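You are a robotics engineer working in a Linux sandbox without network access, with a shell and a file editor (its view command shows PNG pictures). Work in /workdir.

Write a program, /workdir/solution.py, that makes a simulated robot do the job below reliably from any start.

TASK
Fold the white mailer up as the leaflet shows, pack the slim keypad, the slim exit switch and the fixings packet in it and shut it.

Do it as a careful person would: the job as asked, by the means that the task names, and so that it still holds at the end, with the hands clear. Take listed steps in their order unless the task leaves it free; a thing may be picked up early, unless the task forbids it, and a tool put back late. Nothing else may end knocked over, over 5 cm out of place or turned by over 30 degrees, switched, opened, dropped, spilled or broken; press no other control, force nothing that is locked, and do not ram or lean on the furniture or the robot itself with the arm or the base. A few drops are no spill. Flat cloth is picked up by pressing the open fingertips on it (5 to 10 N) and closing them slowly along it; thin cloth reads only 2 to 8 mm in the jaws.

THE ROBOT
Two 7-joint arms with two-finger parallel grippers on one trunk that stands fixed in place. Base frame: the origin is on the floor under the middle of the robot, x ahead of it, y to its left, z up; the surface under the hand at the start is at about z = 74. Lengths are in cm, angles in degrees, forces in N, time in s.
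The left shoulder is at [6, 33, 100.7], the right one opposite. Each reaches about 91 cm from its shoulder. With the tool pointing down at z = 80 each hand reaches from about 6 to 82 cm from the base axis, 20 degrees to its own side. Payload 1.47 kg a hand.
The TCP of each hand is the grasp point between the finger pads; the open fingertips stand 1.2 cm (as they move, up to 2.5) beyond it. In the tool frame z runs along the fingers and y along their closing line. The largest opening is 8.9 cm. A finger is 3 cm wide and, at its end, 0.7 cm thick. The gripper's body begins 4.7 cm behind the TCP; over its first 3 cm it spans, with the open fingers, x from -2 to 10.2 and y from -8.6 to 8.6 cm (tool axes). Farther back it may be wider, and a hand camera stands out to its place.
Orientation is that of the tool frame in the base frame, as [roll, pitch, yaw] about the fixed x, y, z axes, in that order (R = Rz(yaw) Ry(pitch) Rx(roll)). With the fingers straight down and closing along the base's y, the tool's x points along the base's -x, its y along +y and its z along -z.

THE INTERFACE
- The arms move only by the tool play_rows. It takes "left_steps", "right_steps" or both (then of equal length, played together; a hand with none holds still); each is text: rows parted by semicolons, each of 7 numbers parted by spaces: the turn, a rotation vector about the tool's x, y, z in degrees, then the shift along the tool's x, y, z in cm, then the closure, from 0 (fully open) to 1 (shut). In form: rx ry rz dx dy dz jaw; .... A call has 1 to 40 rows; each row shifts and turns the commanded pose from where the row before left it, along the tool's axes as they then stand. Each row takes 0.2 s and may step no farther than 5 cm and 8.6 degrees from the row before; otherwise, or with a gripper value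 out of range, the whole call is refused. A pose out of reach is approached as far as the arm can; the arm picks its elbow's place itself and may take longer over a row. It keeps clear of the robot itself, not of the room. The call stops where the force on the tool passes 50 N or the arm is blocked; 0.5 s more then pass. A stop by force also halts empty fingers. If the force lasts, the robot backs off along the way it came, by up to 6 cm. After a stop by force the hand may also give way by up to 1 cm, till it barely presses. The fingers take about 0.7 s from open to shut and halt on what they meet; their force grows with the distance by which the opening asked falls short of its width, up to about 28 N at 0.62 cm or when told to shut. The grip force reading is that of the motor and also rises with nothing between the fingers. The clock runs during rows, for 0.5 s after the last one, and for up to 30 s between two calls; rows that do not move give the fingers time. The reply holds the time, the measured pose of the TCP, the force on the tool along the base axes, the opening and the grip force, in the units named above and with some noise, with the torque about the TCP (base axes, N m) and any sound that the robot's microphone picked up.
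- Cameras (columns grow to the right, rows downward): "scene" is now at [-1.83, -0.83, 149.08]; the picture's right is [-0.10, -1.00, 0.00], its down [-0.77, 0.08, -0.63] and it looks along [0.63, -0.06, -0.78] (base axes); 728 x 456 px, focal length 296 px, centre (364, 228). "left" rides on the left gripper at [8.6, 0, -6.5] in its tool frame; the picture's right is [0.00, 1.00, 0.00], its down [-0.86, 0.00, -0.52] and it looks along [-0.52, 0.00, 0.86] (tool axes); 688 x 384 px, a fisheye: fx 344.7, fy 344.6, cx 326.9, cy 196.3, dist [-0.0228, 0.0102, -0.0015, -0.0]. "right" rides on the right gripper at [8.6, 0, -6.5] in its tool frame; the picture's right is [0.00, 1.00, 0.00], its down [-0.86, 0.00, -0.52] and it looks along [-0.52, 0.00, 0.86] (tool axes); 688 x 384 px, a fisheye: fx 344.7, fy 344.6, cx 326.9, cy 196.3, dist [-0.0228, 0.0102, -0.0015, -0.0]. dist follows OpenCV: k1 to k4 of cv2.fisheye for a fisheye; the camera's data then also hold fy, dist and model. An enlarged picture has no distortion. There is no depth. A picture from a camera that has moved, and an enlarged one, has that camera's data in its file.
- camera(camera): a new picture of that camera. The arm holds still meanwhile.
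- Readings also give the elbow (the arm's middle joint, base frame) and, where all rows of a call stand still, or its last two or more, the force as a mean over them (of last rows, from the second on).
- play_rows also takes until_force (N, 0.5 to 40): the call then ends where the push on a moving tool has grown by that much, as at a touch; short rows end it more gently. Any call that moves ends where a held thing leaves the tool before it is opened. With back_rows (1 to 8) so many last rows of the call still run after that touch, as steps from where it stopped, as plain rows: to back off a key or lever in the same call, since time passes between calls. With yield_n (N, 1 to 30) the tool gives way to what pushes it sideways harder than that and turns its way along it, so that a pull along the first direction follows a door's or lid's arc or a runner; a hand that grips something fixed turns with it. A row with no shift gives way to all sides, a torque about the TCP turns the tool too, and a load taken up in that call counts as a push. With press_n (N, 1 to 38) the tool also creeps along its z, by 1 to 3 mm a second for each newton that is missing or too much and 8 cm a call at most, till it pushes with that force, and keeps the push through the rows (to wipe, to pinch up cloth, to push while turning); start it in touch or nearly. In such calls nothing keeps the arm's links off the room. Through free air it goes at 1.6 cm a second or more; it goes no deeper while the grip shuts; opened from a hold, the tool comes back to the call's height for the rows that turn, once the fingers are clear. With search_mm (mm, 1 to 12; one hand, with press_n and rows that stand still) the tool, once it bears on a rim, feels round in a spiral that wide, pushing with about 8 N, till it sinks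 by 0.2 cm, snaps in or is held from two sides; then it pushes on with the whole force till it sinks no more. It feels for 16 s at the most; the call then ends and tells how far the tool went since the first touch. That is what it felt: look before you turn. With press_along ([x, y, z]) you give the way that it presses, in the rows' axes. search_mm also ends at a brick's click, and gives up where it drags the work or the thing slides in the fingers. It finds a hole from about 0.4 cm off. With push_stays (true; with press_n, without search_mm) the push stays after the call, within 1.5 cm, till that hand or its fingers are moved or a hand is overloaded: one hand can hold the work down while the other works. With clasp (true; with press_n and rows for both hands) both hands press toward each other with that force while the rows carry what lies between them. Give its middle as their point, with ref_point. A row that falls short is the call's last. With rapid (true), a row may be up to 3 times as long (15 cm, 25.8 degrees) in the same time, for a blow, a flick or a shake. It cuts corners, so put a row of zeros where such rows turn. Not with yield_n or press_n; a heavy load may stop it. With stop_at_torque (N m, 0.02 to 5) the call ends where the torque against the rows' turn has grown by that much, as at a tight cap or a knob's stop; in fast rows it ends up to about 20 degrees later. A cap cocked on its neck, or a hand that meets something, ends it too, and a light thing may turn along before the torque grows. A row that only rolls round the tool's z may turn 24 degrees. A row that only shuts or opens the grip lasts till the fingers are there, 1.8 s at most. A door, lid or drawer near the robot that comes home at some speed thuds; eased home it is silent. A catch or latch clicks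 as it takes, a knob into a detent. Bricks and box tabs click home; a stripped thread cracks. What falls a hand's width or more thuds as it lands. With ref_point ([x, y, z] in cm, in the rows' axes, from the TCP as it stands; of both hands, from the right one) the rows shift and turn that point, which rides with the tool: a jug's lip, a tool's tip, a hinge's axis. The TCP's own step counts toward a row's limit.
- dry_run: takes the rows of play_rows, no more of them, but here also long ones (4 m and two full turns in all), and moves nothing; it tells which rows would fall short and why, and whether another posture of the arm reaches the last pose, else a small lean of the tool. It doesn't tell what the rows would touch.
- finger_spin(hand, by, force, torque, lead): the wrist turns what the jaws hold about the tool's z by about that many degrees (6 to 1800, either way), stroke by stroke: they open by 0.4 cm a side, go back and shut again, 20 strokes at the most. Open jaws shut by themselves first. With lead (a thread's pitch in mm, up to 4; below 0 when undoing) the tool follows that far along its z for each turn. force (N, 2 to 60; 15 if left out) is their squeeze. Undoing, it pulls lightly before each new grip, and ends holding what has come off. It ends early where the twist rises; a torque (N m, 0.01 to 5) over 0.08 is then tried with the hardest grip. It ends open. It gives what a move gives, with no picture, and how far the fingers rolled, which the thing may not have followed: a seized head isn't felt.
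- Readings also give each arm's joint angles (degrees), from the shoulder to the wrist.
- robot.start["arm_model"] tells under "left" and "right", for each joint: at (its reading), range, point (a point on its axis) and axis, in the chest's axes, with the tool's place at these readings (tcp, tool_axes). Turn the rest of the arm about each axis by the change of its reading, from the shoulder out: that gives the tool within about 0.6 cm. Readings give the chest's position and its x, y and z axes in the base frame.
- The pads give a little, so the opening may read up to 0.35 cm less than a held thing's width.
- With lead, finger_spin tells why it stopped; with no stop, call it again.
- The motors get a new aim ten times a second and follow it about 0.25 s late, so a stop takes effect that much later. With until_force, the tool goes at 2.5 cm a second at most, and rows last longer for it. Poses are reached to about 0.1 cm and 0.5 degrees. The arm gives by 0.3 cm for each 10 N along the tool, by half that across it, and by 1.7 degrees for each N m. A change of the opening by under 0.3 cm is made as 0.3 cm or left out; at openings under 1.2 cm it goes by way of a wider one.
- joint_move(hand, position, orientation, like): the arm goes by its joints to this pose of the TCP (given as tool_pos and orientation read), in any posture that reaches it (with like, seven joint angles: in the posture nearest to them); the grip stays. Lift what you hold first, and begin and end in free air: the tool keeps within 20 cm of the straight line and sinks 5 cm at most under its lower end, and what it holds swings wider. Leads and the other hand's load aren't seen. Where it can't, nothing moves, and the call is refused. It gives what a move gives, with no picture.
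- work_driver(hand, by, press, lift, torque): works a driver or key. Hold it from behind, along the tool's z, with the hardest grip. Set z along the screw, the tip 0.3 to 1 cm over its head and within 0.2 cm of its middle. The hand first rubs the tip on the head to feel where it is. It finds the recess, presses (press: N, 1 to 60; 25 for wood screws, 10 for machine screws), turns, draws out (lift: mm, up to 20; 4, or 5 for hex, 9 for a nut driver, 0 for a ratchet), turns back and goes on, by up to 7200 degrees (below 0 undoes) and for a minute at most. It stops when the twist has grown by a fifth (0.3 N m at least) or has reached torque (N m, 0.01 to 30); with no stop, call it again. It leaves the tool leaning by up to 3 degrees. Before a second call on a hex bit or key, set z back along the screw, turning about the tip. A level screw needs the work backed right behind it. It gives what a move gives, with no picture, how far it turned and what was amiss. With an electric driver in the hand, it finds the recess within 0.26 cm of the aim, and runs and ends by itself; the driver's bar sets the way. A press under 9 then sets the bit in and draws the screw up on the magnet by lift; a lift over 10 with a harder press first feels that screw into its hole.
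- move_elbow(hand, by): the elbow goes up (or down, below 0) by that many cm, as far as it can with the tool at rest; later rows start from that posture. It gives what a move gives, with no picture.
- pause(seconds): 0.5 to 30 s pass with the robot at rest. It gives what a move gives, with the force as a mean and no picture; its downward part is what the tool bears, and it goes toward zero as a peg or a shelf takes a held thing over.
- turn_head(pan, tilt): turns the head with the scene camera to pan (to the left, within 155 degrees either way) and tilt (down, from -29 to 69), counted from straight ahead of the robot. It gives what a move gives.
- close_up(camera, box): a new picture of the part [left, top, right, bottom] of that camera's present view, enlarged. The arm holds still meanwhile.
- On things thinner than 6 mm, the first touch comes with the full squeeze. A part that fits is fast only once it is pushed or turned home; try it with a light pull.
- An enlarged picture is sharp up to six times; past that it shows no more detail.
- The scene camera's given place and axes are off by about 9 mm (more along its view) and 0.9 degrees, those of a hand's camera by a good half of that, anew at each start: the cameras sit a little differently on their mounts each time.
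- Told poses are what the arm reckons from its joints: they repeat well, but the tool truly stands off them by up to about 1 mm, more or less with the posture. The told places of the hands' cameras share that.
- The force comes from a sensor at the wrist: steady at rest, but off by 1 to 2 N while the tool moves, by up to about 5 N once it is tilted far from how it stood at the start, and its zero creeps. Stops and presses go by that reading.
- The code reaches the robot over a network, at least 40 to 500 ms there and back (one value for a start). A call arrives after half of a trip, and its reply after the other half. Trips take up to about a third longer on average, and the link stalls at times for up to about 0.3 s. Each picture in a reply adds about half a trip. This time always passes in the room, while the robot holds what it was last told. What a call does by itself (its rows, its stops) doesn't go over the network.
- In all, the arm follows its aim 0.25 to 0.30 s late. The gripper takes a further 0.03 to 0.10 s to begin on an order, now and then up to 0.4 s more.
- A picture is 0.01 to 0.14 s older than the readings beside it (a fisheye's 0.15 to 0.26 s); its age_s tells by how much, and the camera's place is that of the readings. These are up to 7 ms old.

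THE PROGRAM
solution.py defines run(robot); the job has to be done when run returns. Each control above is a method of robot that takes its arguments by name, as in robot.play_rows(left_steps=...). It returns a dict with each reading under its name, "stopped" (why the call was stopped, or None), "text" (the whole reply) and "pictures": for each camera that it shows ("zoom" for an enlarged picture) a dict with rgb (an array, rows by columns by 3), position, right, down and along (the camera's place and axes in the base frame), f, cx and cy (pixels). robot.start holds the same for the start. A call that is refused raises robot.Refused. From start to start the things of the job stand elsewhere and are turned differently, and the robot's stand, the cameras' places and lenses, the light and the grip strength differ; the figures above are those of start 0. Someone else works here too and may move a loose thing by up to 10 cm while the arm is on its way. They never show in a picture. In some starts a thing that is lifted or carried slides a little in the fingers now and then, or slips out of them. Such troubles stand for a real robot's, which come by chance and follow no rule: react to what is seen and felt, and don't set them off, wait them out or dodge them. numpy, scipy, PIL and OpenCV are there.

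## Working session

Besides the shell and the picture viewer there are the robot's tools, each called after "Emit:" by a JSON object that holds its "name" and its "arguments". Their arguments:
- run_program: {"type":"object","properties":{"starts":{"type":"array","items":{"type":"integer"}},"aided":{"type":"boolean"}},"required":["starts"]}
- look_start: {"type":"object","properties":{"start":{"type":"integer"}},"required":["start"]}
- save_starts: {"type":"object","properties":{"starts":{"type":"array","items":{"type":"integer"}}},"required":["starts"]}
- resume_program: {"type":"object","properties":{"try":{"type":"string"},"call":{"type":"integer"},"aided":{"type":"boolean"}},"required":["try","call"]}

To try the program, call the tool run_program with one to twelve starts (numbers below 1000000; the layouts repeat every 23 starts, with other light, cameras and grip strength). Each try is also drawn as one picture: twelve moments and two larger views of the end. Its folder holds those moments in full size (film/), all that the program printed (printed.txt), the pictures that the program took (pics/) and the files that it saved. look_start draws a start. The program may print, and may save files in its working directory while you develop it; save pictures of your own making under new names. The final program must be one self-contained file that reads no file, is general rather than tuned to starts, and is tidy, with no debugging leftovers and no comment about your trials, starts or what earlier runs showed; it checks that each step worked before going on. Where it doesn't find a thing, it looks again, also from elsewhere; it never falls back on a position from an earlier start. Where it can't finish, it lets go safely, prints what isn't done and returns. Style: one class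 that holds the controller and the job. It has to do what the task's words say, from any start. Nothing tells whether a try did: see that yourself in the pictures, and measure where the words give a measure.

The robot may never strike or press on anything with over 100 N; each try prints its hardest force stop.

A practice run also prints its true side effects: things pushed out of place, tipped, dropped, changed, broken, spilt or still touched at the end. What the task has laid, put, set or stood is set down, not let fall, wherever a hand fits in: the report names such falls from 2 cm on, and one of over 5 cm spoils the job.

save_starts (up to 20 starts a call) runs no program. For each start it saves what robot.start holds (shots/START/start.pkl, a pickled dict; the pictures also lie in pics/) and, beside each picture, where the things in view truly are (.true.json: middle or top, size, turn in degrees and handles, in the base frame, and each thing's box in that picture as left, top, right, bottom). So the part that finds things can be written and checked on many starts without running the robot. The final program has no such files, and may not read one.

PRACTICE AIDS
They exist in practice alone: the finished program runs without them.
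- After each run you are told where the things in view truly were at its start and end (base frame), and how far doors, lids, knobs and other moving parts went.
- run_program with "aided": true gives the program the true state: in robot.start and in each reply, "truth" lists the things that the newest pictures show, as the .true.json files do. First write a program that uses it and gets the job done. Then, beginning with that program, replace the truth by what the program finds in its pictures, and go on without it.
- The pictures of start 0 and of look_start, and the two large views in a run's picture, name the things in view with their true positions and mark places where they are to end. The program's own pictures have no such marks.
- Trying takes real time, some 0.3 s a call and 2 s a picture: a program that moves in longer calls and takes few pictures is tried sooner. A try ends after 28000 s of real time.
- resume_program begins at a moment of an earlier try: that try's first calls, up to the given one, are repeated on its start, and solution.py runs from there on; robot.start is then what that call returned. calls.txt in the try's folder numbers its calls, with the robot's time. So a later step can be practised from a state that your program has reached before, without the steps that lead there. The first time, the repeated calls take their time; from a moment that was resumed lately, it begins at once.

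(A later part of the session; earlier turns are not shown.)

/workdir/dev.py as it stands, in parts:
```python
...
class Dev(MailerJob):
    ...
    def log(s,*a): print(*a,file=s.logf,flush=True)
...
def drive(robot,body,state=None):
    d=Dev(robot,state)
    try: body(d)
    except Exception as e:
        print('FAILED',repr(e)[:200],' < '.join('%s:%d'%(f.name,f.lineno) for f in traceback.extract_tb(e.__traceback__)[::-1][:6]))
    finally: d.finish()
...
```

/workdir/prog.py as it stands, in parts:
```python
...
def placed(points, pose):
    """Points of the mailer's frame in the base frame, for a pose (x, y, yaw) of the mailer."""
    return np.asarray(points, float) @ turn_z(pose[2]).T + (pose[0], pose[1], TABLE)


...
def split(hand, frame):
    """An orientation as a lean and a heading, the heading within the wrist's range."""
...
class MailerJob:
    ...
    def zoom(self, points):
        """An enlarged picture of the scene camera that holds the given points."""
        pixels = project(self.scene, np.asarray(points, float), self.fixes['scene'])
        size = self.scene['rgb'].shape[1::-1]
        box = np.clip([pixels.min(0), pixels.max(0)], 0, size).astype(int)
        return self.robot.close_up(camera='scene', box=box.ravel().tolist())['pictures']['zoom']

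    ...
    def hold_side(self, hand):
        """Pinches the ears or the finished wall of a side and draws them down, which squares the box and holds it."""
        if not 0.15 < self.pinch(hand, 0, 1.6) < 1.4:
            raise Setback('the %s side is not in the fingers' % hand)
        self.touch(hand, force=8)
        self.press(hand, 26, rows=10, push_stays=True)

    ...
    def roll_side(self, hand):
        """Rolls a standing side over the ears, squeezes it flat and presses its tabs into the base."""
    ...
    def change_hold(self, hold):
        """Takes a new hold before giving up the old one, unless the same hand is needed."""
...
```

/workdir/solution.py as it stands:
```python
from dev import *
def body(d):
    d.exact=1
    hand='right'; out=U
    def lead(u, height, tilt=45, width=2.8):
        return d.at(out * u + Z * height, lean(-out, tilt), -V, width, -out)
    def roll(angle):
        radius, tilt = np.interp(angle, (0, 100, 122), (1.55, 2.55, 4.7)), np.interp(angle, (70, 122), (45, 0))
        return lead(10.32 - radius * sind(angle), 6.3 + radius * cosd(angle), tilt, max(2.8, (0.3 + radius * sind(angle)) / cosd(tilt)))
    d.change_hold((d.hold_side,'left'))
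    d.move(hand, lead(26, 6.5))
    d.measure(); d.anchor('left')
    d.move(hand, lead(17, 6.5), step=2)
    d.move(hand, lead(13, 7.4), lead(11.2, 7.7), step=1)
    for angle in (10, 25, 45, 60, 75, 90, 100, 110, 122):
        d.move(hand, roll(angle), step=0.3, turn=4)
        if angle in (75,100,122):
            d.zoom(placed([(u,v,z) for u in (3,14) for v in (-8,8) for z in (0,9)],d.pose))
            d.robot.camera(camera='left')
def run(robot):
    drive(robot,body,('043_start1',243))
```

Emit:
{"name": "resume_program", "arguments": {"try": "043_start1", "call": 242, "aided": true}}

```text
start 1: the program crashed; ended at 631 s after 0 calls; force stops 0; side effects: mb box is still touched; mb box left side is still touched; picture: runs/044_start1/film.png
truly, at the start (base frame, cm): white mailer middle [56.2, 0.9, 74.1], turned 73.0 degrees; slim keypad middle [65.9, 33.1, 74.8], turned 62.0 degrees; white mailer inside top [55.8, 1.1, 74.3], turned 73.0 degrees; slim exit switch middle [47.2, -31.7, 74.8], turned 60.0 degrees; fixings packet middle [57.9, -36.9, 74.8], turned -20.0 degrees; white mailer back wall middle [47.4, 3.6, 74.1], turned to -0.0 degrees (shut 90.0, open 0.0); white mailer right lid wing middle [41.9, 17.2, 74.1], turned to 0.0 degrees (shut 90.0, open 0.0); white mailer lid middle [38.7, 6.2, 74.1], turned to -0.0 degrees (shut 90.0, open 0.0); white mailer right back ear middle [51.2, 15.7, 74.1], turned to 0.0 degrees (shut 90.0, open 0.0); white mailer tuck flap middle [30.4, 8.7, 74.1], turned to -0.0 degrees (shut 90.0, open 0.0); white mailer right outer wall middle [60.1, 13.8, 74.1], turned to 0.0 degrees (shut 90.0, open 0.0); white mailer right wall top middle [61.0, 17.0, 74.1], turned to 0.0 degrees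 (shut 90.0, open 0.0); white mailer left lid wing middle [35.3, -4.8, 74.1], turned to 0.0 degrees (shut 90.0, open 0.0); white mailer left inner wall middle [50.4, -18.3, 74.1], turned to 0.0 degrees (shut 90.0, open 0.0); white mailer left back ear middle [43.9, -8.7, 74.1], turned to 0.0 degrees (shut 90.0, open 0.0); white mailer right inner wall middle [62.0, 20.2, 74.1], turned to 0.0 degrees (shut 90.0, open 0.0)
truly, at the end (base frame, cm): white mailer middle [44.0, -8.1, 74.1], turned -89.0 degrees; slim keypad middle [65.9, 33.1, 74.8], turned 62.0 degrees; white mailer inside top [44.4, -8.1, 74.3], turned -89.0 degrees; slim exit switch middle [53.4, -46.9, 74.8], turned 90.0 degrees; fixings packet middle [63.5, -40.2, 74.8], turned 90.0 degrees; white mailer left back ear middle [48.1, 2.2, 77.6], turned to 84.1 degrees (shut 90.0, open 0.0); white mailer left outer wall middle [43.8, 5.3, 74.1], turned to -0.0 degrees (shut 90.0, open 0.0); white mailer left front ear middle [39.8, 2.0, 77.6], turned to 86.1 degrees (shut 90.0, open 0.0); white mailer left wall top middle [43.8, 8.7, 74.1], turned to 0.1 degrees (shut 90.0, open 0.0); white mailer back wall middle [50.9, -8.0, 77.1], turned to 75.9 degrees (shut 90.0, open 0.0); white mailer right inner wall middle [44.2, -24.5, 81.7], turned to 10.4 degrees (shut 90.0, open 0.0); white mailer front wall middle [37.2, -8.2, 77.1], turned to 77.4 degrees (shut 90.0, open 0.0); white mailer left inner wall middle [43.7, 12.0, 74.2], turned to 0.2 degrees (shut 90.0, open 0.0); white mailer left lid wing middle [52.9, 3.5, 86.0], turned to 0.0 degrees (shut 90.0, open 0.0); white mailer right wall top middle [44.2, -23.0, 78.7], turned to 10.1 degrees (shut 90.0, open 0.0); white mailer lid middle [53.0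, -8.0, 85.9], turned to 1.0 degrees (shut 90.0, open 0.0)
truly, parts that move: white mailer back wall turns from 90 (shut) to 0 (open) degrees: -0 at the start, -0 to 128.5 on the way, 75.9 at the end; white mailer right lid wing turns from 90 (shut) to 0 (open) degrees: 0 at the start, 0 to 0.1 on the way, 0.1 at the end; white mailer lid turns from 90 (shut) to 0 (open) degrees: -0 at the start, -0 to 8.8 on the way, 1 at the end; white mailer right back ear turns from 90 (shut) to 0 (open) degrees: 0 at the start, -1.2 to 141.8 on the way, 87 at the end; white mailer tuck flap turns from 90 (shut) to 0 (open) degrees: -0 at the start, -54.1 to 92.3 on the way, -1.5 at the end; white mailer right outer wall turns from 90 (shut) to 0 (open) degrees: 0 at the start, 0 to 81.5 on the way, 44.1 at the end; white mailer right wall top turns from 90 (shut) to 0 (open) degrees: 0 at the start, 0 to 23.2 on the way, 10.1 at the end; white mailer left lid wing turns from 90 (shut) to 0 (open) degrees: 0 at the start, 0 to 0.1 on the way, 0 at the end
Traceback (most recent call last):
  File "solution.py", line 1, in <module>
    from dev import *
ModuleNotFoundError: No module named 'dev'
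```

```bash
cd /workdir; ls runs/043_start1; cat runs/043_start1/solution.py 2>/dev/null; sed -i '1i import sys; sys.path.insert(0,"/workdir")' solution.py; head -3 solution.py
```

```text
calls.txt
film
film.png
log.txt
pics
pics.pkl
printed.txt
solution.py
states.pkl
import sys; sys.path.insert(0,'/workdir')
from dev import *
def run(robot): drive(robot,lambda d:d.run())
import sys; sys.path.insert(0,"/workdir")
from dev import *
def body(d):
```

Emit:
{"name": "resume_program", "arguments": {"try": "043_start1", "call": 242, "aided": true}}

```text
start 1: the program ran to its end; ended at 666 s after 27 calls; force stops 0; side effects: mb box is still touched; mb box left front ear is still touched; mb box left back ear is still touched; mb box right inner is still touched; mb box left side is still touched; picture: runs/045_start1/film.png
truly, at the start (base frame, cm): white mailer middle [56.2, 0.9, 74.1], turned 73.0 degrees; slim keypad middle [65.9, 33.1, 74.8], turned 62.0 degrees; white mailer inside top [55.8, 1.1, 74.3], turned 73.0 degrees; slim exit switch middle [47.2, -31.7, 74.8], turned 60.0 degrees; fixings packet middle [57.9, -36.9, 74.8], turned -20.0 degrees; white mailer back wall middle [47.4, 3.6, 74.1], turned to -0.0 degrees (shut 90.0, open 0.0); white mailer right lid wing middle [41.9, 17.2, 74.1], turned to 0.0 degrees (shut 90.0, open 0.0); white mailer lid middle [38.7, 6.2, 74.1], turned to -0.0 degrees (shut 90.0, open 0.0); white mailer right back ear middle [51.2, 15.7, 74.1], turned to 0.0 degrees (shut 90.0, open 0.0); white mailer tuck flap middle [30.4, 8.7, 74.1], turned to -0.0 degrees (shut 90.0, open 0.0); white mailer right outer wall middle [60.1, 13.8, 74.1], turned to 0.0 degrees (shut 90.0, open 0.0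); white mailer right wall top middle [61.0, 17.0, 74.1], turned to 0.0 degrees (shut 90.0, open 0.0); white mailer left lid wing middle [35.3, -4.8, 74.1], turned to 0.0 degrees (shut 90.0, open 0.0); white mailer left inner wall middle [50.4, -18.3, 74.1], turned to 0.0 degrees (shut 90.0, open 0.0); white mailer left back ear middle [43.9, -8.7, 74.1], turned to 0.0 degrees (shut 90.0, open 0.0); white mailer right inner wall middle [62.0, 20.2, 74.1], turned to 0.0 degrees (shut 90.0, open 0.0)
truly, at the end (base frame, cm): white mailer middle [44.2, -8.4, 74.1], turned -89.0 degrees; slim keypad middle [65.9, 33.1, 74.8], turned 62.0 degrees; white mailer inside top [44.6, -8.4, 74.3], turned -89.0 degrees; slim exit switch middle [53.4, -46.9, 74.8], turned 90.0 degrees; fixings packet middle [63.5, -40.2, 74.8], turned 90.0 degrees; white mailer right wall top middle [44.4, -18.4, 80.2], turned to 98.6 degrees (shut 90.0, open 0.0); white mailer right inner wall middle [44.4, -15.6, 78.5], turned to 26.3 degrees (shut 90.0, open 0.0); white mailer left front ear middle [40.6, 1.4, 77.0], turned to 91.8 degrees (shut 90.0, open 0.0); white mailer right outer wall middle [44.4, -18.8, 77.2], turned to 89.5 degrees (shut 90.0, open 0.0); white mailer left back ear middle [47.4, 1.6, 77.1], turned to 92.0 degrees (shut 90.0, open 0.0); white mailer left outer wall middle [43.9, 5.0, 74.2], turned to 0.1 degrees (shut 90.0, open 0.0); white mailer left wall top middle [43.8, 8.4, 74.2], turned to 0.1 degrees (shut 90.0, open 0.0); white mailer right lid wing middle [50.7, -19.7, 86.4], turned to 0.1 degrees (shut 90.0, open 0.0); white mailer left inner wall middle [43.7, 11.7, 74.2], turned to 0.2 degrees (shut 90.0, open 0.0); white mailer front wall middle [38.1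, -8.6, 77.2], turned to 91.2 degrees (shut 90.0, open 0.0); white mailer back wall middle [50.4, -8.3, 77.2], turned to 89.2 degrees (shut 90.0, open 0.0)
truly, parts that move: white mailer back wall turns from 90 (shut) to 0 (open) degrees: -0 at the start, -0 to 89.5 on the way, 89.2 at the end; white mailer right lid wing turns from 90 (shut) to 0 (open) degrees: 0 at the start, 0 to 0.1 on the way, 0.1 at the end; white mailer lid turns from 90 (shut) to 0 (open) degrees: -0 at the start, -0 to 1 on the way, 0.9 at the end; white mailer right back ear turns from 90 (shut) to 0 (open) degrees: 0 at the start, 0 to 90.1 on the way, 89.5 at the end; white mailer tuck flap turns from 90 (shut) to 0 (open) degrees: -0 at the start, -1.6 to -0 on the way, -1.6 at the end; white mailer right outer wall turns from 90 (shut) to 0 (open) degrees: 0 at the start, 0 to 90.4 on the way, 89.5 at the end; white mailer right wall top turns from 90 (shut) to 0 (open) degrees: 0 at the start, 0 to 98.6 on the way, 98.6 at the end; white mailer left lid wing turns from 90 (shut) to 0 (open) degrees: 0 at the start, 0 to 0 on the way, 0 at the end
```

```bash
cd /workdir; cut -d'|' -f1 runs/045_start1/log.txt | sed -E 's/ (LBE|LFE|TF|L)=[-0-9.]+//g' | cut -c1-200; echo; for r in 043_start1 043_start2 043_start9 043_start14 043_start17 043_start19; do echo $r; cut -d'|' -f1 runs/$r/log.txt | grep -E 'roll_side:90[0-3]' | head -4 | cut -c1-170; done
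```

```text
244 t633 change_hold/back_off:753 L[-8.6 1.8 4.4] F[0.6 0.9 -0.2] w7.00 g0 M 44.0 -8.1 -89.2 BW=75.9 FW=77.4 RIW=10.4 RWT=10.1 STOP stopped in row 7 (left hand): the held thing left the tool; the comm
245 t634 change_hold/back_off:753 L[-8.1 1.9 10.0] F[0.8 0.5 -0.1] w7.00 g0 M 44.0 -8.1 -89.3 BW=75.9 FW=77.4 RIW=10.4 RWT=10.1 
246 t636 pinch/transfer:434 L[-9.8 -0.1 8.5] F[0.8 0.6 0.1] w4.49 g0 M 44.0 -8.1 -89.2 BW=75.9 FW=77.4 RIW=10.4 RWT=10.1 
247 t638 hold_side/pinch:722 L[-9.8 -0.1 4.5] F[0.6 0.6 0.0] w4.49 g0 M 44.0 -8.1 -89.2 BW=75.9 FW=77.4 RIW=10.4 RWT=10.1 
248 t641 hold_side/pinch:724 L[-10.0 -0.2 1.6] F[0.6 0.5 0.3] w0.27 g25 M 44.0 -8.3 -89.0 BW=75.8 FW=77.4 RIW=10.4 RWT=10.0 
249 t642 hold_side/touch:410 L[-10.0 -0.1 1.6] F[0.8 0.5 0.3] w0.32 g26 M 44.0 -8.3 -88.7 BW=76.1 FW=77.6 RIW=10.4 RWT=10.0 
250 t645 hold_side/press:417 L[-9.9 -0.1 0.3] F[-6.9 -5.7 26.2] w0.32 g25 M 44.1 -8.4 -88.6 BW=89.5 FW=91.2 RIW=10.4 RWT=10.0 
251 t646 :0 R[26.8 -0.7 5.5] F[0.4 1.5 -0.4] w2.75 g0 M 44.2 -8.4 -88.6 BW=89.5 FW=91.2 RIW=10.4 RWT=10.0 
   SEE :0 measure  err u 0.12 v -0.17 yaw 0.1
   SEE :0 anchor  err u 0.13 v -0.17 yaw 0.1
253 t648 :0 R[18.1 -0.1 5.5] F[0.5 1.3 -0.5] w2.75 g0 M 44.2 -8.4 -88.5 FW=91.3 RBE=85.8 RFE=87.7 RIW=10.4 ROW=44.2 RWT=10.0 
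254 t650 :0 R[12.3 -0.0 6.7] F[1.4 1.3 -0.9] w2.75 g0 M 44.2 -8.4 -88.7 RBE=89.0 RFE=89.2 RIW=10.4 ROW=82.2 RWT=10.6 
255 t652 :0 R[11.2 -0.1 6.9] F[1.5 1.5 -0.3] w2.75 g0 M 44.2 -8.4 -88.7 RBE=89.8 RFE=89.8 RIW=10.4 ROW=90.3 RWT=10.6 
256 t653 :0 R[10.7 -0.1 7.0] F[2.9 2.1 0.2] w2.75 g0 M 44.2 -8.4 -88.7 RBE=90.0 RFE=90.0 RIW=12.8 ROW=90.4 RWT=15.2 
257 t655 :0 R[10.1 -0.1 6.8] F[3.8 1.7 3.5] w2.81 g0 M 44.2 -8.4 -88.7 RBE=90.0 RFE=90.0 RIW=18.8 ROW=90.4 RWT=24.5 
258 t657 :0 R[9.7 -0.1 6.4] F[3.9 3.1 4.4] w3.20 g2 M 44.2 -8.4 -88.7 RBE=90.1 RFE=90.1 RIW=19.9 ROW=90.4 RWT=41.1 
259 t658 :0 R[9.4 -0.1 5.8] F[3.0 3.3 4.8] w3.20 g1 M 44.2 -8.4 -88.7 RBE=90.1 RFE=90.1 RIW=19.9 ROW=90.4 RWT=66.4 
262 t660 :0 R[9.3 -0.2 5.6] F[1.7 1.7 3.6] w3.20 g0 M 44.2 -8.4 -88.7 RBE=90.0 RFE=90.0 RIW=18.1 ROW=90.4 RWT=80.5 
263 t662 :0 R[9.3 -0.2 5.3] F[0.8 0.6 2.6] w2.92 g0 M 44.2 -8.4 -88.7 RBE=90.0 RFE=90.0 RIW=17.1 ROW=90.4 RWT=90.4 
266 t663 :0 R[9.0 -0.1 4.7] F[-0.0 -0.3 1.6] w3.72 g0 M 44.2 -8.4 -88.7 RBE=89.6 RFE=89.6 RIW=17.6 ROW=89.9 RWT=98.0 
267 t666 :0 R[8.5 -0.1 3.8] F[-1.2 0.7 1.9] w4.35 g1 M 44.2 -8.4 -88.7 RBE=89.5 RFE=89.5 RIW=26.3 ROW=89.5 RWT=98.6 

043_start1
254 t652 roll_side:900 R[12.4 -0.0 6.7] F[1.3 1.8 -0.3] w2.75 g0 M 44.0 -8.3 -89.1 RIW=10 ROW=82 RWT=11 
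255 t659 roll_side:901 R[8.7 0.0 4.3] F[6.2 -1.5 11.7] w4.79 g8 M 44.0 -8.3 -89.1 RIW=25 RWT=70 
256 t662 roll_side:902 R[9.0 0.0 0.9] F[11.6 1.8 15.1] w4.91 g12 M 44.1 -8.3 -89.2 RIW=64 RWT=70 
257 t666 roll_side:903 R[9.1 0.0 0.8] F[-2.1 5.1 7.9] w4.85 g13 M 44.0 -8.4 -89.6 RIW=65 ROW=87 RWT=77 
043_start2
290 t782 roll_side:900 R[12.3 0.0 6.8] F[1.7 0.4 -0.1] w2.85 g0 M 44.0 -7.7 -88.0 RIW=7 ROW=83 RWT=14 
291 t789 roll_side:901 R[8.7 0.1 4.1] F[8.8 -0.5 9.4] w4.65 g4 M 44.0 -7.8 -88.0 RIW=22 RWT=71 
292 t792 roll_side:902 R[8.9 0.3 1.3] F[18.6 -1.7 21.6] w4.85 g12 M 44.0 -7.8 -88.1 RIW=58 RWT=69 
293 t795 roll_side:903 R[8.9 0.2 0.8] F[-0.7 7.2 11.5] w4.88 g11 M 44.0 -7.8 -88.3 RIW=68 RWT=72 
043_start9
243 t633 roll_side:900 R[12.4 -0.1 6.8] F[0.9 0.4 0.8] w2.77 g0 M 43.9 -7.4 -87.8 RIW=14 ROW=82 RWT=7 
244 t640 roll_side:901 R[8.6 0.0 4.1] F[3.4 -0.0 7.4] w4.68 g7 M 43.9 -7.4 -87.9 RIW=31 RWT=68 
245 t642 roll_side:902 R[8.9 0.1 1.2] F[11.4 0.4 15.6] w4.80 g12 M 43.9 -7.4 -87.9 RIW=63 RWT=68 
246 t646 roll_side:903 R[9.1 0.0 0.8] F[-3.9 4.9 9.2] w4.76 g12 M 43.9 -7.5 -88.1 RIW=67 ROW=87 RWT=77 
043_start14
236 t575 roll_side:900 R[12.4 -0.0 6.6] F[1.1 -0.1 -0.3] w2.72 g0 M 43.8 -7.3 -92.8 RIW=13 ROW=81 RWT=8 
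237 t582 roll_side:901 R[8.6 0.0 4.2] F[4.6 0.5 9.3] w4.73 g6 M 43.9 -7.3 -92.9 RIW=27 RWT=68 
238 t585 roll_side:902 R[8.9 0.1 1.1] F[14.7 1.5 18.5] w4.87 g11 M 43.9 -7.3 -92.9 RIW=61 RWT=68 
239 t588 roll_side:903 R[9.0 -0.0 0.6] F[-4.5 4.6 5.7] w5.01 g10 M 43.8 -7.3 -93.4 RIW=67 RWT=75 
043_start17
219 t552 roll_side:900 R[12.2 0.1 6.7] F[3.2 1.0 1.0] w2.76 g0 M 44.0 -7.5 -89.6 RIW=16 ROW=84 RWT=6 
220 t559 roll_side:901 R[8.6 0.0 4.2] F[4.6 -0.3 8.3] w4.77 g7 M 44.0 -7.5 -89.6 RIW=32 RWT=67 
221 t561 roll_side:902 R[8.8 0.1 1.1] F[12.8 -0.1 15.8] w4.99 g12 M 44.0 -7.5 -89.6 RIW=64 RWT=67 
222 t565 roll_side:903 R[9.0 0.1 0.8] F[-3.4 4.4 7.3] w4.87 g11 M 44.0 -7.5 -89.8 RIW=68 RWT=72 
043_start19
242 t613 roll_side:900 R[12.3 -0.2 6.7] F[0.5 -0.8 -0.4] w2.76 g0 M 43.8 -6.4 -92.4 RIW=15 ROW=83 RWT=6 
243 t620 roll_side:901 R[8.6 -0.1 4.1] F[4.4 -0.9 6.3] w4.68 g4 M 43.9 -6.5 -92.4 RIW=30 RWT=68 
244 t623 roll_side:902 R[8.9 0.0 1.0] F[14.3 -1.8 15.5] w4.84 g12 M 43.9 -6.5 -92.4 RIW=64 RWT=68 
245 t626 roll_side:903 R[9.1 0.1 0.9] F[-1.0 4.6 7.9] w4.80 g12 M 43.8 -6.5 -92.6 RIW=67 ROW=87 RWT=74 
```

```bash
cd /workdir; cat > solution.py <<'E'
import sys; sys.path.insert(0,"/workdir")
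from dev import *
def body(d):
    d.exact=1
    d.change_hold((d.hold_side,'left'))
    d.roll_side('right')
def run(robot):
    drive(robot,body,('043_start1',243))
E
cat > ex.sh <<'E'
#!/bin/bash
# ex.sh run [grep]
cut -d'|' -f1 /workdir/runs/$1/log.txt | grep -E "${2:-.}" | sed -E 's/ (LBE|LFE|RBE|RFE|TF|L)=[-0-9.]+//g; s/ t[0-9]+ ([a-z_]+\/)?/ /; s/STOP stopped in row ([0-9]+) .*held thing.*/held\1/; s/ M [-0-9. ]+ / /' | cut -c1-170
E
chmod +x ex.sh
```

```text
(no output)
```

Emit:
{"name": "resume_program", "arguments": {"try": "043_start1", "call": 242, "aided": true}}

```text
start 1: the program ran to its end; ended at 664 s after 15 calls; force stops 0; side effects: mb box is still touched; mb box left front ear is still touched; mb box left back ear is still touched; mb box right side is still touched; mb box right inner is still touched; mb box left side is still touched; picture: runs/046_start1/film.png
truly, at the start (base frame, cm): white mailer middle [56.2, 0.9, 74.1], turned 73.0 degrees; slim keypad middle [65.9, 33.1, 74.8], turned 62.0 degrees; white mailer inside top [55.8, 1.1, 74.3], turned 73.0 degrees; slim exit switch middle [47.2, -31.7, 74.8], turned 60.0 degrees; fixings packet middle [57.9, -36.9, 74.8], turned -20.0 degrees; white mailer back wall middle [47.4, 3.6, 74.1], turned to -0.0 degrees (shut 90.0, open 0.0); white mailer right lid wing middle [41.9, 17.2, 74.1], turned to 0.0 degrees (shut 90.0, open 0.0); white mailer lid middle [38.7, 6.2, 74.1], turned to -0.0 degrees (shut 90.0, open 0.0); white mailer right back ear middle [51.2, 15.7, 74.1], turned to 0.0 degrees (shut 90.0, open 0.0); white mailer tuck flap middle [30.4, 8.7, 74.1], turned to -0.0 degrees (shut 90.0, open 0.0); white mailer right outer wall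 middle [60.1, 13.8, 74.1], turned to 0.0 degrees (shut 90.0, open 0.0); white mailer right wall top middle [61.0, 17.0, 74.1], turned to 0.0 degrees (shut 90.0, open 0.0); white mailer left lid wing middle [35.3, -4.8, 74.1], turned to 0.0 degrees (shut 90.0, open 0.0); white mailer left inner wall middle [50.4, -18.3, 74.1], turned to 0.0 degrees (shut 90.0, open 0.0); white mailer left back ear middle [43.9, -8.7, 74.1], turned to 0.0 degrees (shut 90.0, open 0.0); white mailer right inner wall middle [62.0, 20.2, 74.1], turned to 0.0 degrees (shut 90.0, open 0.0)
truly, at the end (base frame, cm): white mailer middle [44.1, -8.4, 74.1], turned -89.0 degrees; slim keypad middle [65.9, 33.1, 74.8], turned 62.0 degrees; white mailer inside top [44.5, -8.4, 74.3], turned -89.0 degrees; slim exit switch middle [53.4, -46.9, 74.8], turned 90.0 degrees; fixings packet middle [63.5, -40.2, 74.8], turned 90.0 degrees; white mailer right outer wall middle [44.2, -18.9, 77.2], turned to 87.1 degrees (shut 90.0, open 0.0); white mailer right inner wall middle [44.1, -16.4, 78.1], turned to 63.6 degrees (shut 90.0, open 0.0); white mailer left front ear middle [40.6, 1.5, 77.0], turned to 91.1 degrees (shut 90.0, open 0.0); white mailer right wall top middle [44.2, -18.7, 80.3], turned to 78.4 degrees (shut 90.0, open 0.0); white mailer right back ear middle [47.6, -18.4, 77.1], turned to 89.4 degrees (shut 90.0, open 0.0); white mailer left back ear middle [47.4, 1.6, 77.1], turned to 91.1 degrees (shut 90.0, open 0.0); white mailer right front ear middle [40.8, -18.5, 77.0], turned to 89.5 degrees (shut 90.0, open 0.0); white mailer left outer wall middle [43.9, 5.0, 74.2], turned to 0.0 degrees (shut 90.0, open 0.0); white mailer left wall top middle [43.9, 8.4, 74.2], turned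 to 0.1 degrees (shut 90.0, open 0.0); white mailer left inner wall middle [43.8, 11.7, 74.2], turned to 0.2 degrees (shut 90.0, open 0.0); white mailer back wall middle [50.2, -8.3, 77.2], turned to 89.6 degrees (shut 90.0, open 0.0)
truly, parts that move: white mailer back wall turns from 90 (shut) to 0 (open) degrees: -0 at the start, -0 to 89.7 on the way, 89.6 at the end; white mailer right lid wing turns from 90 (shut) to 0 (open) degrees: 0 at the start, 0 to 0.1 on the way, 0.1 at the end; white mailer lid turns from 90 (shut) to 0 (open) degrees: -0 at the start, -0 to 1 on the way, 0.8 at the end; white mailer right back ear turns from 90 (shut) to 0 (open) degrees: 0 at the start, 0 to 89.6 on the way, 89.4 at the end; white mailer tuck flap turns from 90 (shut) to 0 (open) degrees: -0 at the start, -1.6 to -0 on the way, -1.6 at the end; white mailer right outer wall turns from 90 (shut) to 0 (open) degrees: 0 at the start, 0 to 89.9 on the way, 87.1 at the end; white mailer right wall top turns from 90 (shut) to 0 (open) degrees: 0 at the start, 0 to 78.4 on the way, 78.4 at the end; white mailer left lid wing turns from 90 (shut) to 0 (open) degrees: 0 at the start, 0 to 0 on the way, 0 at the end
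FAILED Setback('the side has not rolled in') roll_side:906 < body:6 < drive:110
```

```bash
cd /workdir; ./ex.sh 046_start1
```

```text
244 back_off:753 L[-8.5 1.7 3.3] F[0.7 0.4 -0.1] w6.92 g0 BW=75.9 FW=77.4 RIW=10.4 RWT=10.0 held6
245 back_off:753 L[-8.1 1.9 9.9] F[0.8 0.4 -0.1] w6.92 g0 BW=75.9 FW=77.4 RIW=10.4 RWT=10.0 
246 transfer:434 L[-9.8 -0.2 8.6] F[0.9 0.5 0.2] w4.52 g0 BW=75.9 FW=77.4 RIW=10.4 RWT=10.0 
247 pinch:722 L[-9.8 -0.1 4.5] F[0.7 0.9 0.0] w4.52 g0 BW=75.9 FW=77.4 RIW=10.4 RWT=10.0 
248 pinch:724 L[-10.0 -0.1 1.6] F[0.6 0.5 0.9] w0.32 g25 BW=75.8 FW=77.4 RIW=10.4 RWT=10.0 
249 touch:410 L[-10.0 -0.1 1.6] F[0.9 0.2 0.4] w0.32 g25 BW=76.1 FW=77.7 RIW=10.4 RWT=10.0 
250 press:417 L[-9.8 -0.1 0.3] F[-7.7 -4.8 26.6] w0.32 g25 BW=89.7 FW=91.5 RIW=10.4 RWT=10.0 
251 roll_side:895 R[26.9 -0.3 5.5] F[0.1 0.9 -0.3] w2.75 g0 BW=89.7 FW=91.6 RIW=10.4 RWT=10.0 
   SEE roll_side:896 measure  err u 0.22 v -0.15 yaw 0.1
   SEE roll_side:897 anchor  err u 0.16 v -0.15 yaw 0.1
253 roll_side:899 R[18.0 -0.1 5.5] F[0.4 1.4 -0.5] w2.75 g0 RIW=10.4 ROW=44.5 RWT=10.0 
254 roll_side:900 R[12.3 -0.2 6.7] F[1.3 1.7 -0.5] w2.75 g0 RIW=10.4 ROW=82.5 RWT=10.5 
255 roll_side:901 R[8.6 0.0 4.3] F[6.3 0.2 10.8] w4.73 g8 RIW=29.8 ROW=89.8 RWT=71.0 
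256 roll_side:902 R[8.9 0.1 1.0] F[14.0 0.7 16.0] w4.88 g12 BW=89.6 RIW=62.0 ROW=89.9 RWT=70.8 
257 roll_side:903 R[9.2 -0.0 0.8] F[0.4 6.1 8.1] w4.85 g12 BW=89.6 RIW=63.6 ROW=87.1 RWT=78.4 
```

```bash
cd /workdir; sed -i 's/if not 0.15 < self.pinch(hand, 0, 1.6) < 1.4:/if not 0.15 < self.pinch(hand, 0, 1.0) < 1.4:/' prog.py; grep -n "pinch(hand, 0" prog.py
```

```text
729:        if not 0.15 < self.pinch(hand, 0, 1.0) < 1.4:
915:            self.pinch(hand, 0, 0.7)
```

Emit:
{"name": "resume_program", "arguments": {"try": "043_start1", "call": 242, "aided": true}}

```text
start 1: the program ran to its end; ended at 665 s after 15 calls; force stops 0; side effects: mb box is still touched; mb box left front ear is still touched; mb box left back ear is still touched; mb box right side is still touched; mb box right inner is still touched; mb box left side is still touched; picture: runs/047_start1/film.png
truly, at the start (base frame, cm): white mailer middle [56.2, 0.9, 74.1], turned 73.0 degrees; slim keypad middle [65.9, 33.1, 74.8], turned 62.0 degrees; white mailer inside top [55.8, 1.1, 74.3], turned 73.0 degrees; slim exit switch middle [47.2, -31.7, 74.8], turned 60.0 degrees; fixings packet middle [57.9, -36.9, 74.8], turned -20.0 degrees; white mailer back wall middle [47.4, 3.6, 74.1], turned to -0.0 degrees (shut 90.0, open 0.0); white mailer right lid wing middle [41.9, 17.2, 74.1], turned to 0.0 degrees (shut 90.0, open 0.0); white mailer lid middle [38.7, 6.2, 74.1], turned to -0.0 degrees (shut 90.0, open 0.0); white mailer right back ear middle [51.2, 15.7, 74.1], turned to 0.0 degrees (shut 90.0, open 0.0); white mailer tuck flap middle [30.4, 8.7, 74.1], turned to -0.0 degrees (shut 90.0, open 0.0); white mailer right outer wall middle [60.1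, 13.8, 74.1], turned to 0.0 degrees (shut 90.0, open 0.0); white mailer right wall top middle [61.0, 17.0, 74.1], turned to 0.0 degrees (shut 90.0, open 0.0); white mailer left lid wing middle [35.3, -4.8, 74.1], turned to 0.0 degrees (shut 90.0, open 0.0); white mailer left inner wall middle [50.4, -18.3, 74.1], turned to 0.0 degrees (shut 90.0, open 0.0); white mailer left back ear middle [43.9, -8.7, 74.1], turned to 0.0 degrees (shut 90.0, open 0.0); white mailer right inner wall middle [62.0, 20.2, 74.1], turned to 0.0 degrees (shut 90.0, open 0.0)
truly, at the end (base frame, cm): white mailer middle [44.0, -8.6, 74.1], turned -90.0 degrees; slim keypad middle [65.9, 33.1, 74.8], turned 62.0 degrees; white mailer inside top [44.4, -8.6, 74.3], turned -90.0 degrees; slim exit switch middle [53.4, -46.9, 74.8], turned 90.0 degrees; fixings packet middle [63.5, -40.2, 74.8], turned 90.0 degrees; white mailer right inner wall middle [44.0, -17.6, 77.4], turned to 84.2 degrees (shut 90.0, open 0.0); white mailer right outer wall middle [44.0, -19.0, 77.2], turned to 88.9 degrees (shut 90.0, open 0.0); white mailer right wall top middle [44.0, -18.7, 80.3], turned to 82.8 degrees (shut 90.0, open 0.0); white mailer left front ear middle [40.3, 1.3, 77.3], turned to 91.9 degrees (shut 90.0, open 0.0); white mailer right front ear middle [40.3, -18.6, 77.3], turned to 89.4 degrees (shut 90.0, open 0.0); white mailer left back ear middle [47.7, 1.3, 77.4], turned to 91.8 degrees (shut 90.0, open 0.0); white mailer right back ear middle [47.7, -18.6, 77.4], turned to 89.4 degrees (shut 90.0, open 0.0); white mailer left outer wall middle [43.9, 4.8, 74.2], turned to 0.0 degrees (shut 90.0, open 0.0); white mailer left wall top middle [43.9, 8.2, 74.2], turned to 0.1 degrees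 (shut 90.0, open 0.0); white mailer left inner wall middle [43.9, 11.5, 74.2], turned to 0.2 degrees (shut 90.0, open 0.0); white mailer front wall middle [37.5, -8.6, 77.2], turned to 85.1 degrees (shut 90.0, open 0.0)
truly, parts that move: white mailer back wall turns from 90 (shut) to 0 (open) degrees: -0 at the start, -0 to 83.2 on the way, 83.2 at the end; white mailer right lid wing turns from 90 (shut) to 0 (open) degrees: 0 at the start, 0 to 0.1 on the way, 0.1 at the end; white mailer lid turns from 90 (shut) to 0 (open) degrees: -0 at the start, -0 to 1 on the way, 1 at the end; white mailer right back ear turns from 90 (shut) to 0 (open) degrees: 0 at the start, 0 to 92 on the way, 89.4 at the end; white mailer tuck flap turns from 90 (shut) to 0 (open) degrees: -0 at the start, -1.6 to -0 on the way, -1.6 at the end; white mailer right outer wall turns from 90 (shut) to 0 (open) degrees: 0 at the start, 0 to 89.7 on the way, 88.9 at the end; white mailer right wall top turns from 90 (shut) to 0 (open) degrees: 0 at the start, 0 to 85.2 on the way, 82.8 at the end; white mailer left lid wing turns from 90 (shut) to 0 (open) degrees: 0 at the start, 0 to 0 on the way, 0 at the end
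FAILED Setback('the side has not rolled in') roll_side:906 < body:6 < drive:110
```

```bash
cd /workdir; ./ex.sh 047_start1
```

```text
244 back_off:753 L[-8.5 1.7 3.3] F[0.7 0.4 -0.1] w6.92 g0 BW=75.9 FW=77.4 RIW=10.4 RWT=10.0 held6
245 back_off:753 L[-8.1 1.9 9.9] F[0.8 0.4 -0.1] w6.92 g0 BW=75.9 FW=77.4 RIW=10.4 RWT=10.0 
246 transfer:434 L[-9.8 -0.2 8.6] F[0.9 0.5 0.2] w4.52 g0 BW=75.9 FW=77.4 RIW=10.4 RWT=10.0 
247 pinch:722 L[-9.8 -0.1 4.5] F[0.7 0.9 0.0] w4.52 g0 BW=75.9 FW=77.4 RIW=10.4 RWT=10.0 
248 pinch:724 L[-10.0 -0.1 1.0] F[0.8 0.4 0.4] w0.27 g25 BW=75.8 FW=77.4 RIW=10.4 RWT=10.0 
249 touch:410 L[-10.0 -0.0 1.0] F[0.8 0.5 0.5] w0.27 g25 BW=76.0 FW=77.7 RIW=10.4 RWT=10.0 
250 press:417 L[-9.8 -0.0 0.3] F[-5.8 -4.3 25.5] w0.32 g25 BW=83.2 FW=85.0 RIW=10.4 RWT=10.0 
251 roll_side:895 R[26.9 -0.1 5.4] F[0.6 1.0 -0.2] w2.75 g0 BW=83.2 FW=85.1 RIW=10.4 RWT=10.0 
   SEE roll_side:896 measure  err u 0.18 v -0.14 yaw 0.1
   SEE roll_side:897 anchor  err u 0.20 v -0.14 yaw 0.1
253 roll_side:899 R[18.2 -0.2 5.6] F[0.6 1.3 -0.5] w2.75 g0 FW=85.1 RIW=10.4 ROW=44.1 RWT=10.0 
254 roll_side:900 R[12.3 -0.1 6.7] F[1.3 1.8 -0.3] w2.75 g0 RIW=10.4 ROW=82.9 RWT=10.8 
255 roll_side:901 R[8.7 -0.1 4.1] F[2.5 1.0 5.1] w4.73 g6 RIW=32.0 ROW=89.5 RWT=85.2 
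256 roll_side:902 R[8.9 -0.0 0.9] F[7.9 0.7 10.3] w4.88 g8 FW=85.2 RIW=79.3 ROW=89.7 RWT=83.7 
257 roll_side:903 R[8.9 -0.1 0.8] F[-8.8 3.5 2.6] w4.79 g14 FW=85.1 RIW=84.2 ROW=88.9 RWT=82.8 
```

```bash
cd /workdir; tail -5 runs/047_start1/calls.txt | cut -c1-1500; diff <(grep -n "def subdivide" -A45 prog_v1.py | cut -d- -f2- ) <(grep -n "def subdivide" -A45 prog.py | cut -d- -f2-); tail -4 runs/047_start1/log.txt | cut -d'|' -f2; grep -E "^(202|203|204|205) " runs/042_start5/log.txt | cut -d'|' -f2; grep -E "^26[3-7] " runs/045_start1/log.txt | cut -d'|' -f2
```

```text
253 649.1 s play_rows
254 651.2 s play_rows
255 658.3 s play_rows
256 661.4 s play_rows
257 664.7 s play_rows
1c1
< 318:    def subdivide(self, paths, step, turn):
---
> 357:    def subdivide(self, paths, step, turn):
  q86 -84 -98 142 -54 51 -150
  q121 -52 -95 135 -63 61 -114
  q124 -53 -101 135 -68 58 -112
  q123 -53 -101 136 -68 58 -112
  q90 -78 -99 143 -51 44 -149
  q127 -45 -99 133 -58 55 -114
  q131 -46 -106 133 -62 52 -111
  q128 -46 -105 134 -62 52 -113
  q104 -64 -92 140 -62 53 -127
  q111 -58 -93 138 -63 56 -121
  q121 -52 -95 135 -64 61 -114
```

View /workdir/runs/047_start1/film.png

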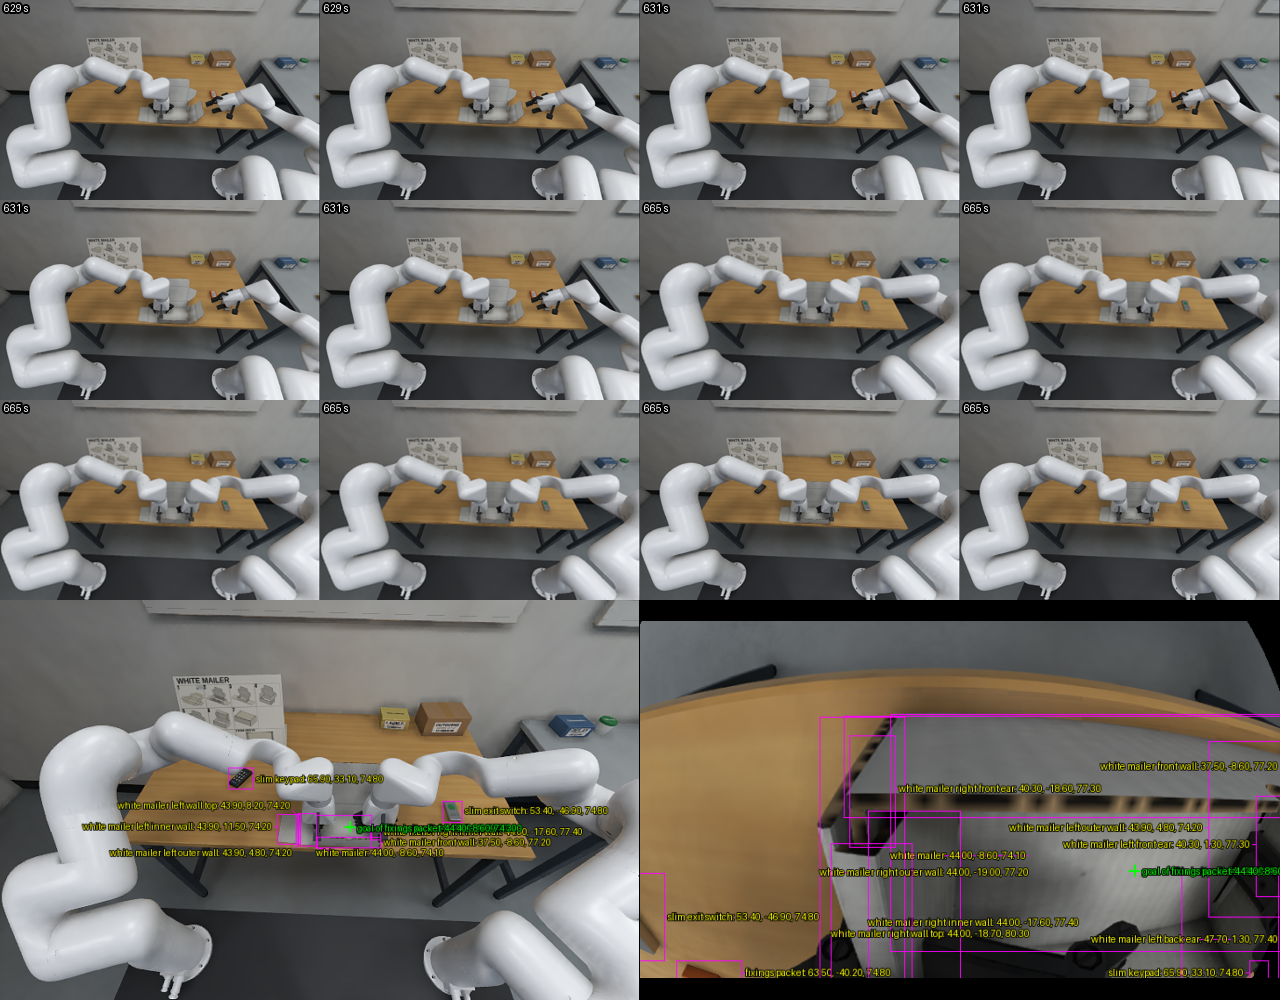

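```bash
cd /workdir; cat > solution.py <<'E'
import sys; sys.path.insert(0,"/workdir")
from dev import *
def body(d):
    d.exact=1
    d.change_hold((d.hold_side,'left'))
    saw=d.saw
    def saw2(name,k,r):
        saw(name,k,r)
        if name=='play_rows' and d.robot.n>=12:
            print('ROWS',[x.split()[-4:] for x in k['right_steps'].split(';')][-14:]); print(r['text'][:900] if d.robot.n>13 else r['stopped'])
    d.saw=saw2
    try: d.roll_side('right')
    finally:
        d.zoom(placed([(u,v,z) for u in (0,16) for v in (-8,8) for z in (0,14)],d.pose))
        d.robot.camera(camera='right'); d.robot.camera(camera='left')
def run(robot):
    drive(robot,body,('043_start1',243))
E
```

```text
(no output)
```

Emit:
{"name": "resume_program", "arguments": {"try": "043_start1", "call": 242, "aided": true}}

```text
start 1: the program ran to its end; ended at 665 s after 18 calls; force stops 0; side effects: mb box is still touched; mb box left front ear is still touched; mb box left back ear is still touched; mb box right side is still touched; mb box right inner is still touched; mb box left side is still touched; picture: runs/048_start1/film.png
truly, at the start (base frame, cm): white mailer middle [56.2, 0.9, 74.1], turned 73.0 degrees; slim keypad middle [65.9, 33.1, 74.8], turned 62.0 degrees; white mailer inside top [55.8, 1.1, 74.3], turned 73.0 degrees; slim exit switch middle [47.2, -31.7, 74.8], turned 60.0 degrees; fixings packet middle [57.9, -36.9, 74.8], turned -20.0 degrees; white mailer back wall middle [47.4, 3.6, 74.1], turned to -0.0 degrees (shut 90.0, open 0.0); white mailer right lid wing middle [41.9, 17.2, 74.1], turned to 0.0 degrees (shut 90.0, open 0.0); white mailer lid middle [38.7, 6.2, 74.1], turned to -0.0 degrees (shut 90.0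, open 0.0); white mailer right back ear middle [51.2, 15.7, 74.1], turned to 0.0 degrees (shut 90.0, open 0.0); white mailer tuck flap middle [30.4, 8.7, 74.1], turned to -0.0 degrees (shut 90.0, open 0.0); white mailer right outer wall middle [60.1, 13.8, 74.1], turned to 0.0 degrees (shut 90.0, open 0.0); white mailer right wall top middle [61.0, 17.0, 74.1], turned to 0.0 degrees (shut 90.0, open 0.0); white mailer left lid wing middle [35.3, -4.8, 74.1], turned to 0.0 degrees (shut 90.0, open 0.0); white mailer left inner wall middle [50.4, -18.3, 74.1], turned to 0.0 degrees (shut 90.0, open 0.0); white mailer left back ear middle [43.9, -8.7, 74.1], turned to 0.0 degrees (shut 90.0, open 0.0); white mailer right inner wall middle [62.0, 20.2, 74.1], turned to 0.0 degrees (shut 90.0, open 0.0)
truly, at the end (base frame, cm): white mailer middle [44.0, -8.4, 74.1], turned -89.0 degrees; slim keypad middle [65.9, 33.1, 74.8], turned 62.0 degrees; white mailer inside top [44.4, -8.4, 74.3], turned -89.0 degrees; slim exit switch middle [53.4, -46.9, 74.8], turned 90.0 degrees; fixings packet middle [63.5, -40.2, 74.8], turned 90.0 degrees; white mailer right outer wall middle [44.1, -18.9, 77.2], turned to 87.9 degrees (shut 90.0, open 0.0); white mailer right inner wall middle [44.1, -16.2, 78.2], turned to 57.3 degrees (shut 90.0, open 0.0); white mailer right wall top middle [44.1, -18.6, 80.3], turned to 81.4 degrees (shut 90.0, open 0.0); white mailer left front ear middle [40.2, 1.4, 77.3], turned to 91.9 degrees (shut 90.0, open 0.0); white mailer right front ear middle [40.4, -18.5, 77.3], turned to 89.2 degrees (shut 90.0, open 0.0); white mailer right back ear middle [47.9, -18.4, 77.4], turned to 89.1 degrees (shut 90.0, open 0.0); white mailer left back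 ear middle [47.7, 1.5, 77.4], turned to 92.0 degrees (shut 90.0, open 0.0); white mailer left outer wall middle [43.8, 5.0, 74.2], turned to 0.2 degrees (shut 90.0, open 0.0); white mailer left wall top middle [43.8, 8.4, 74.2], turned to 0.1 degrees (shut 90.0, open 0.0); white mailer left inner wall middle [43.7, 11.7, 74.2], turned to 0.2 degrees (shut 90.0, open 0.0); white mailer front wall middle [37.6, -8.5, 77.2], turned to 84.8 degrees (shut 90.0, open 0.0)
truly, parts that move: white mailer back wall turns from 90 (shut) to 0 (open) degrees: -0 at the start, -0 to 82.9 on the way, 82.9 at the end; white mailer right lid wing turns from 90 (shut) to 0 (open) degrees: 0 at the start, 0 to 0.1 on the way, 0.1 at the end; white mailer lid turns from 90 (shut) to 0 (open) degrees: -0 at the start, -0 to 1 on the way, 1 at the end; white mailer right back ear turns from 90 (shut) to 0 (open) degrees: 0 at the start, 0 to 94.6 on the way, 89.1 at the end; white mailer tuck flap turns from 90 (shut) to 0 (open) degrees: -0 at the start, -1.6 to -0 on the way, -1.6 at the end; white mailer right outer wall turns from 90 (shut) to 0 (open) degrees: 0 at the start, 0 to 90.2 on the way, 87.9 at the end; white mailer right wall top turns from 90 (shut) to 0 (open) degrees: 0 at the start, 0 to 81.6 on the way, 81.4 at the end; white mailer left lid wing turns from 90 (shut) to 0 (open) degrees: 0 at the start, 0 to 0 on the way, 0 at the end
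', '0.1325', '0.0534', '0.6503'], ['-0.0000', '0.1007', '0.0725', '0.6552'], ['-0.0000', '0.1042', '0.0673', '0.6601'], ['0.0000', '0.1075', '0.0620', '0.6651'], ['0.0000', '0.1361', '0.1960', '0.6454'], ['0.0000', '0.1434', '0.1907', '0.6256'], ['0.0000', '0.1505', '0.1852', '0.6059'], ['0.0000', '0.1573', '0.1794', '0.5862'], ['-0.0000', '0.1165', '0.2197', '0.5724'], ['-0.0000', '0.1244', '0.2153', '0.5587'], ['-0.0000', '0.1321', '0.2106', '0.5449'], ['-0.0000', '0.1397', '0.2057', '0.5311'], ['-0.0000', '0.1470', '0.2005', '0.5174']]
None
ROWS [['0.0072', '0.0080', '0.3618', '0.5184'], ['0.0070', '0.0077', '0.3618', '0.5195'], ['0.0069', '0.0073', '0.3618', '0.5206'], ['0.0067', '0.0070', '0.3618', '0.5217'], ['0.0066', '0.0066', '0.3618', '0.5227'], ['0.0064', '0.0063', '0.3618', '0.5238'], ['0.0063', '0.0059', '0.3618', '0.5249'], ['0.0062', '0.0056', '0.3618', '0.5260'], ['0.0060', '0.0052', '0.3618', '0.5270']]
None
ROWS [['0.1689', '0.3689', '0.2614', '0.5270'], ['0.0000', '-0.1450', '-0.0304', '0.5597'], ['-0.0000', '-0.1450', '-0.0263', '0.5923'], ['-0.0000', '-0.1450', '-0.0223', '0.6250'], ['-0.0000', '-0.1450', '-0.0184', '0.6577'], ['-0.0000', '-0.1450', '-0.0145', '0.6903'], ['-0.0000', '-0.1450', '-0.0106', '0.7230'], ['-0.0000', '-0.1450', '-0.0068', '0.7556'], ['-0.0000', '-0.1450', '-0.0030', '0.7883'], ['-0.0000', '-0.1450', '0.0009', '0.8209'], ['-0.0000', '-0.1450', '0.0047', '0.8536'], ['0.0000', '0.0000', '0.0000', '0.8536'], ['0.0000', '0.0000', '0.0000', '0.8536']]
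time_s: 663.9
left_tool_pos: [43.77, 1.4, 76.71]
left_orientation: [-180.0, 0.2, -179.5]
left_contact_force: [-4.3, 4.0, 24.9]
left_mean force: [-4.54, 3.92, 24.68]
left_still pressing with: 26
left_moment: [0.41, 0.44, -0.12]
left_width: 0.32
left_grasp_force: 24.4
left_joint angles: [161.9, -44.6, -118.4, 119.6, -53.8, 50.0, -103.6]
left_elbow: [28.7, 35.5, 119.78]
right_tool_pos: [44.13, -17.54, 77.17]
right_orientation: [179.1, 0.2, -178.5]
right_contact_force: [5.1, 5.8, 7.2]
right_mean force: [5.04, 5.73, 7.31]
right_moment: [-0.39, 0.07, -0.11]
right_width: 4.79
right_grasp_force: 11.7
right_joint angles: [122.0, -53.4, -100.4, 135.8, -68.2, 57.2, -113.5]
right_elbow: [23.2, -50.69, 117.39]
right joints allow a turn about the tool's z of: [330.0, -60.0]
chest position: [-0.05, 0.01, 100.7]
chest axes: [[1.0, 0.0, 0.0005], [0.0, 1.0, -0.0003], [-0.0005, 0.0003, 1.0]]
head pan, tilt
FAILED Setback('the side has not rolled in') roll_side:906 < body:12 < drive:110
```

```bash
cd /workdir; ./ex.sh 048_start1 roll_side; ls runs/048_start1/pics
```

```text
251 roll_side:895 R[26.9 -0.2 5.5] F[0.4 1.4 -0.4] w2.75 g0 BW=82.7 FW=84.6 RIW=10.4 RWT=10.0 
   SEE roll_side:896 measure  err u 0.20 v -0.13 yaw 0.0
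   SEE roll_side:897 anchor  err u 0.23 v -0.13 yaw 0.0
253 roll_side:899 R[18.3 -0.2 5.5] F[0.6 1.3 -0.4] w2.75 g0 FW=84.7 RIW=10.4 ROW=44.1 RWT=10.0 
254 roll_side:900 R[12.5 -0.1 6.7] F[1.4 1.4 0.3] w2.75 g0 RIW=10.4 ROW=82.0 RWT=10.6 
255 roll_side:901 R[8.6 -0.0 4.0] F[3.0 0.5 7.0] w4.73 g6 RIW=24.8 ROW=90.2 RWT=81.0 
256 roll_side:902 R[8.9 0.1 1.1] F[11.5 0.2 14.6] w4.88 g12 BW=82.9 RIW=49.7 ROW=90.0 RWT=81.0 
257 roll_side:903 R[9.1 0.0 0.9] F[-5.7 5.2 7.2] w4.79 g12 FW=84.8 RIW=57.0 ROW=87.9 RWT=81.6 
291_scene.json
291_scene.png
300_zoom.json
300_zoom.png
307_zoom.json
307_zoom.png
308_right.json
308_right.png
309_left.json
309_left.png
```

```bash
cd /workdir; python3 - <<'E'
import cv2,numpy as np
a=[cv2.imread('runs/048_start1/pics/'+n) for n in ('307_zoom.png','308_right.png','309_left.png')]
a=[cv2.resize(i,(900,int(900*i.shape[0]/i.shape[1]))) for i in a]
cv2.imwrite('pics/s.png',np.vstack(a))
E
```

```text
(no output)
```

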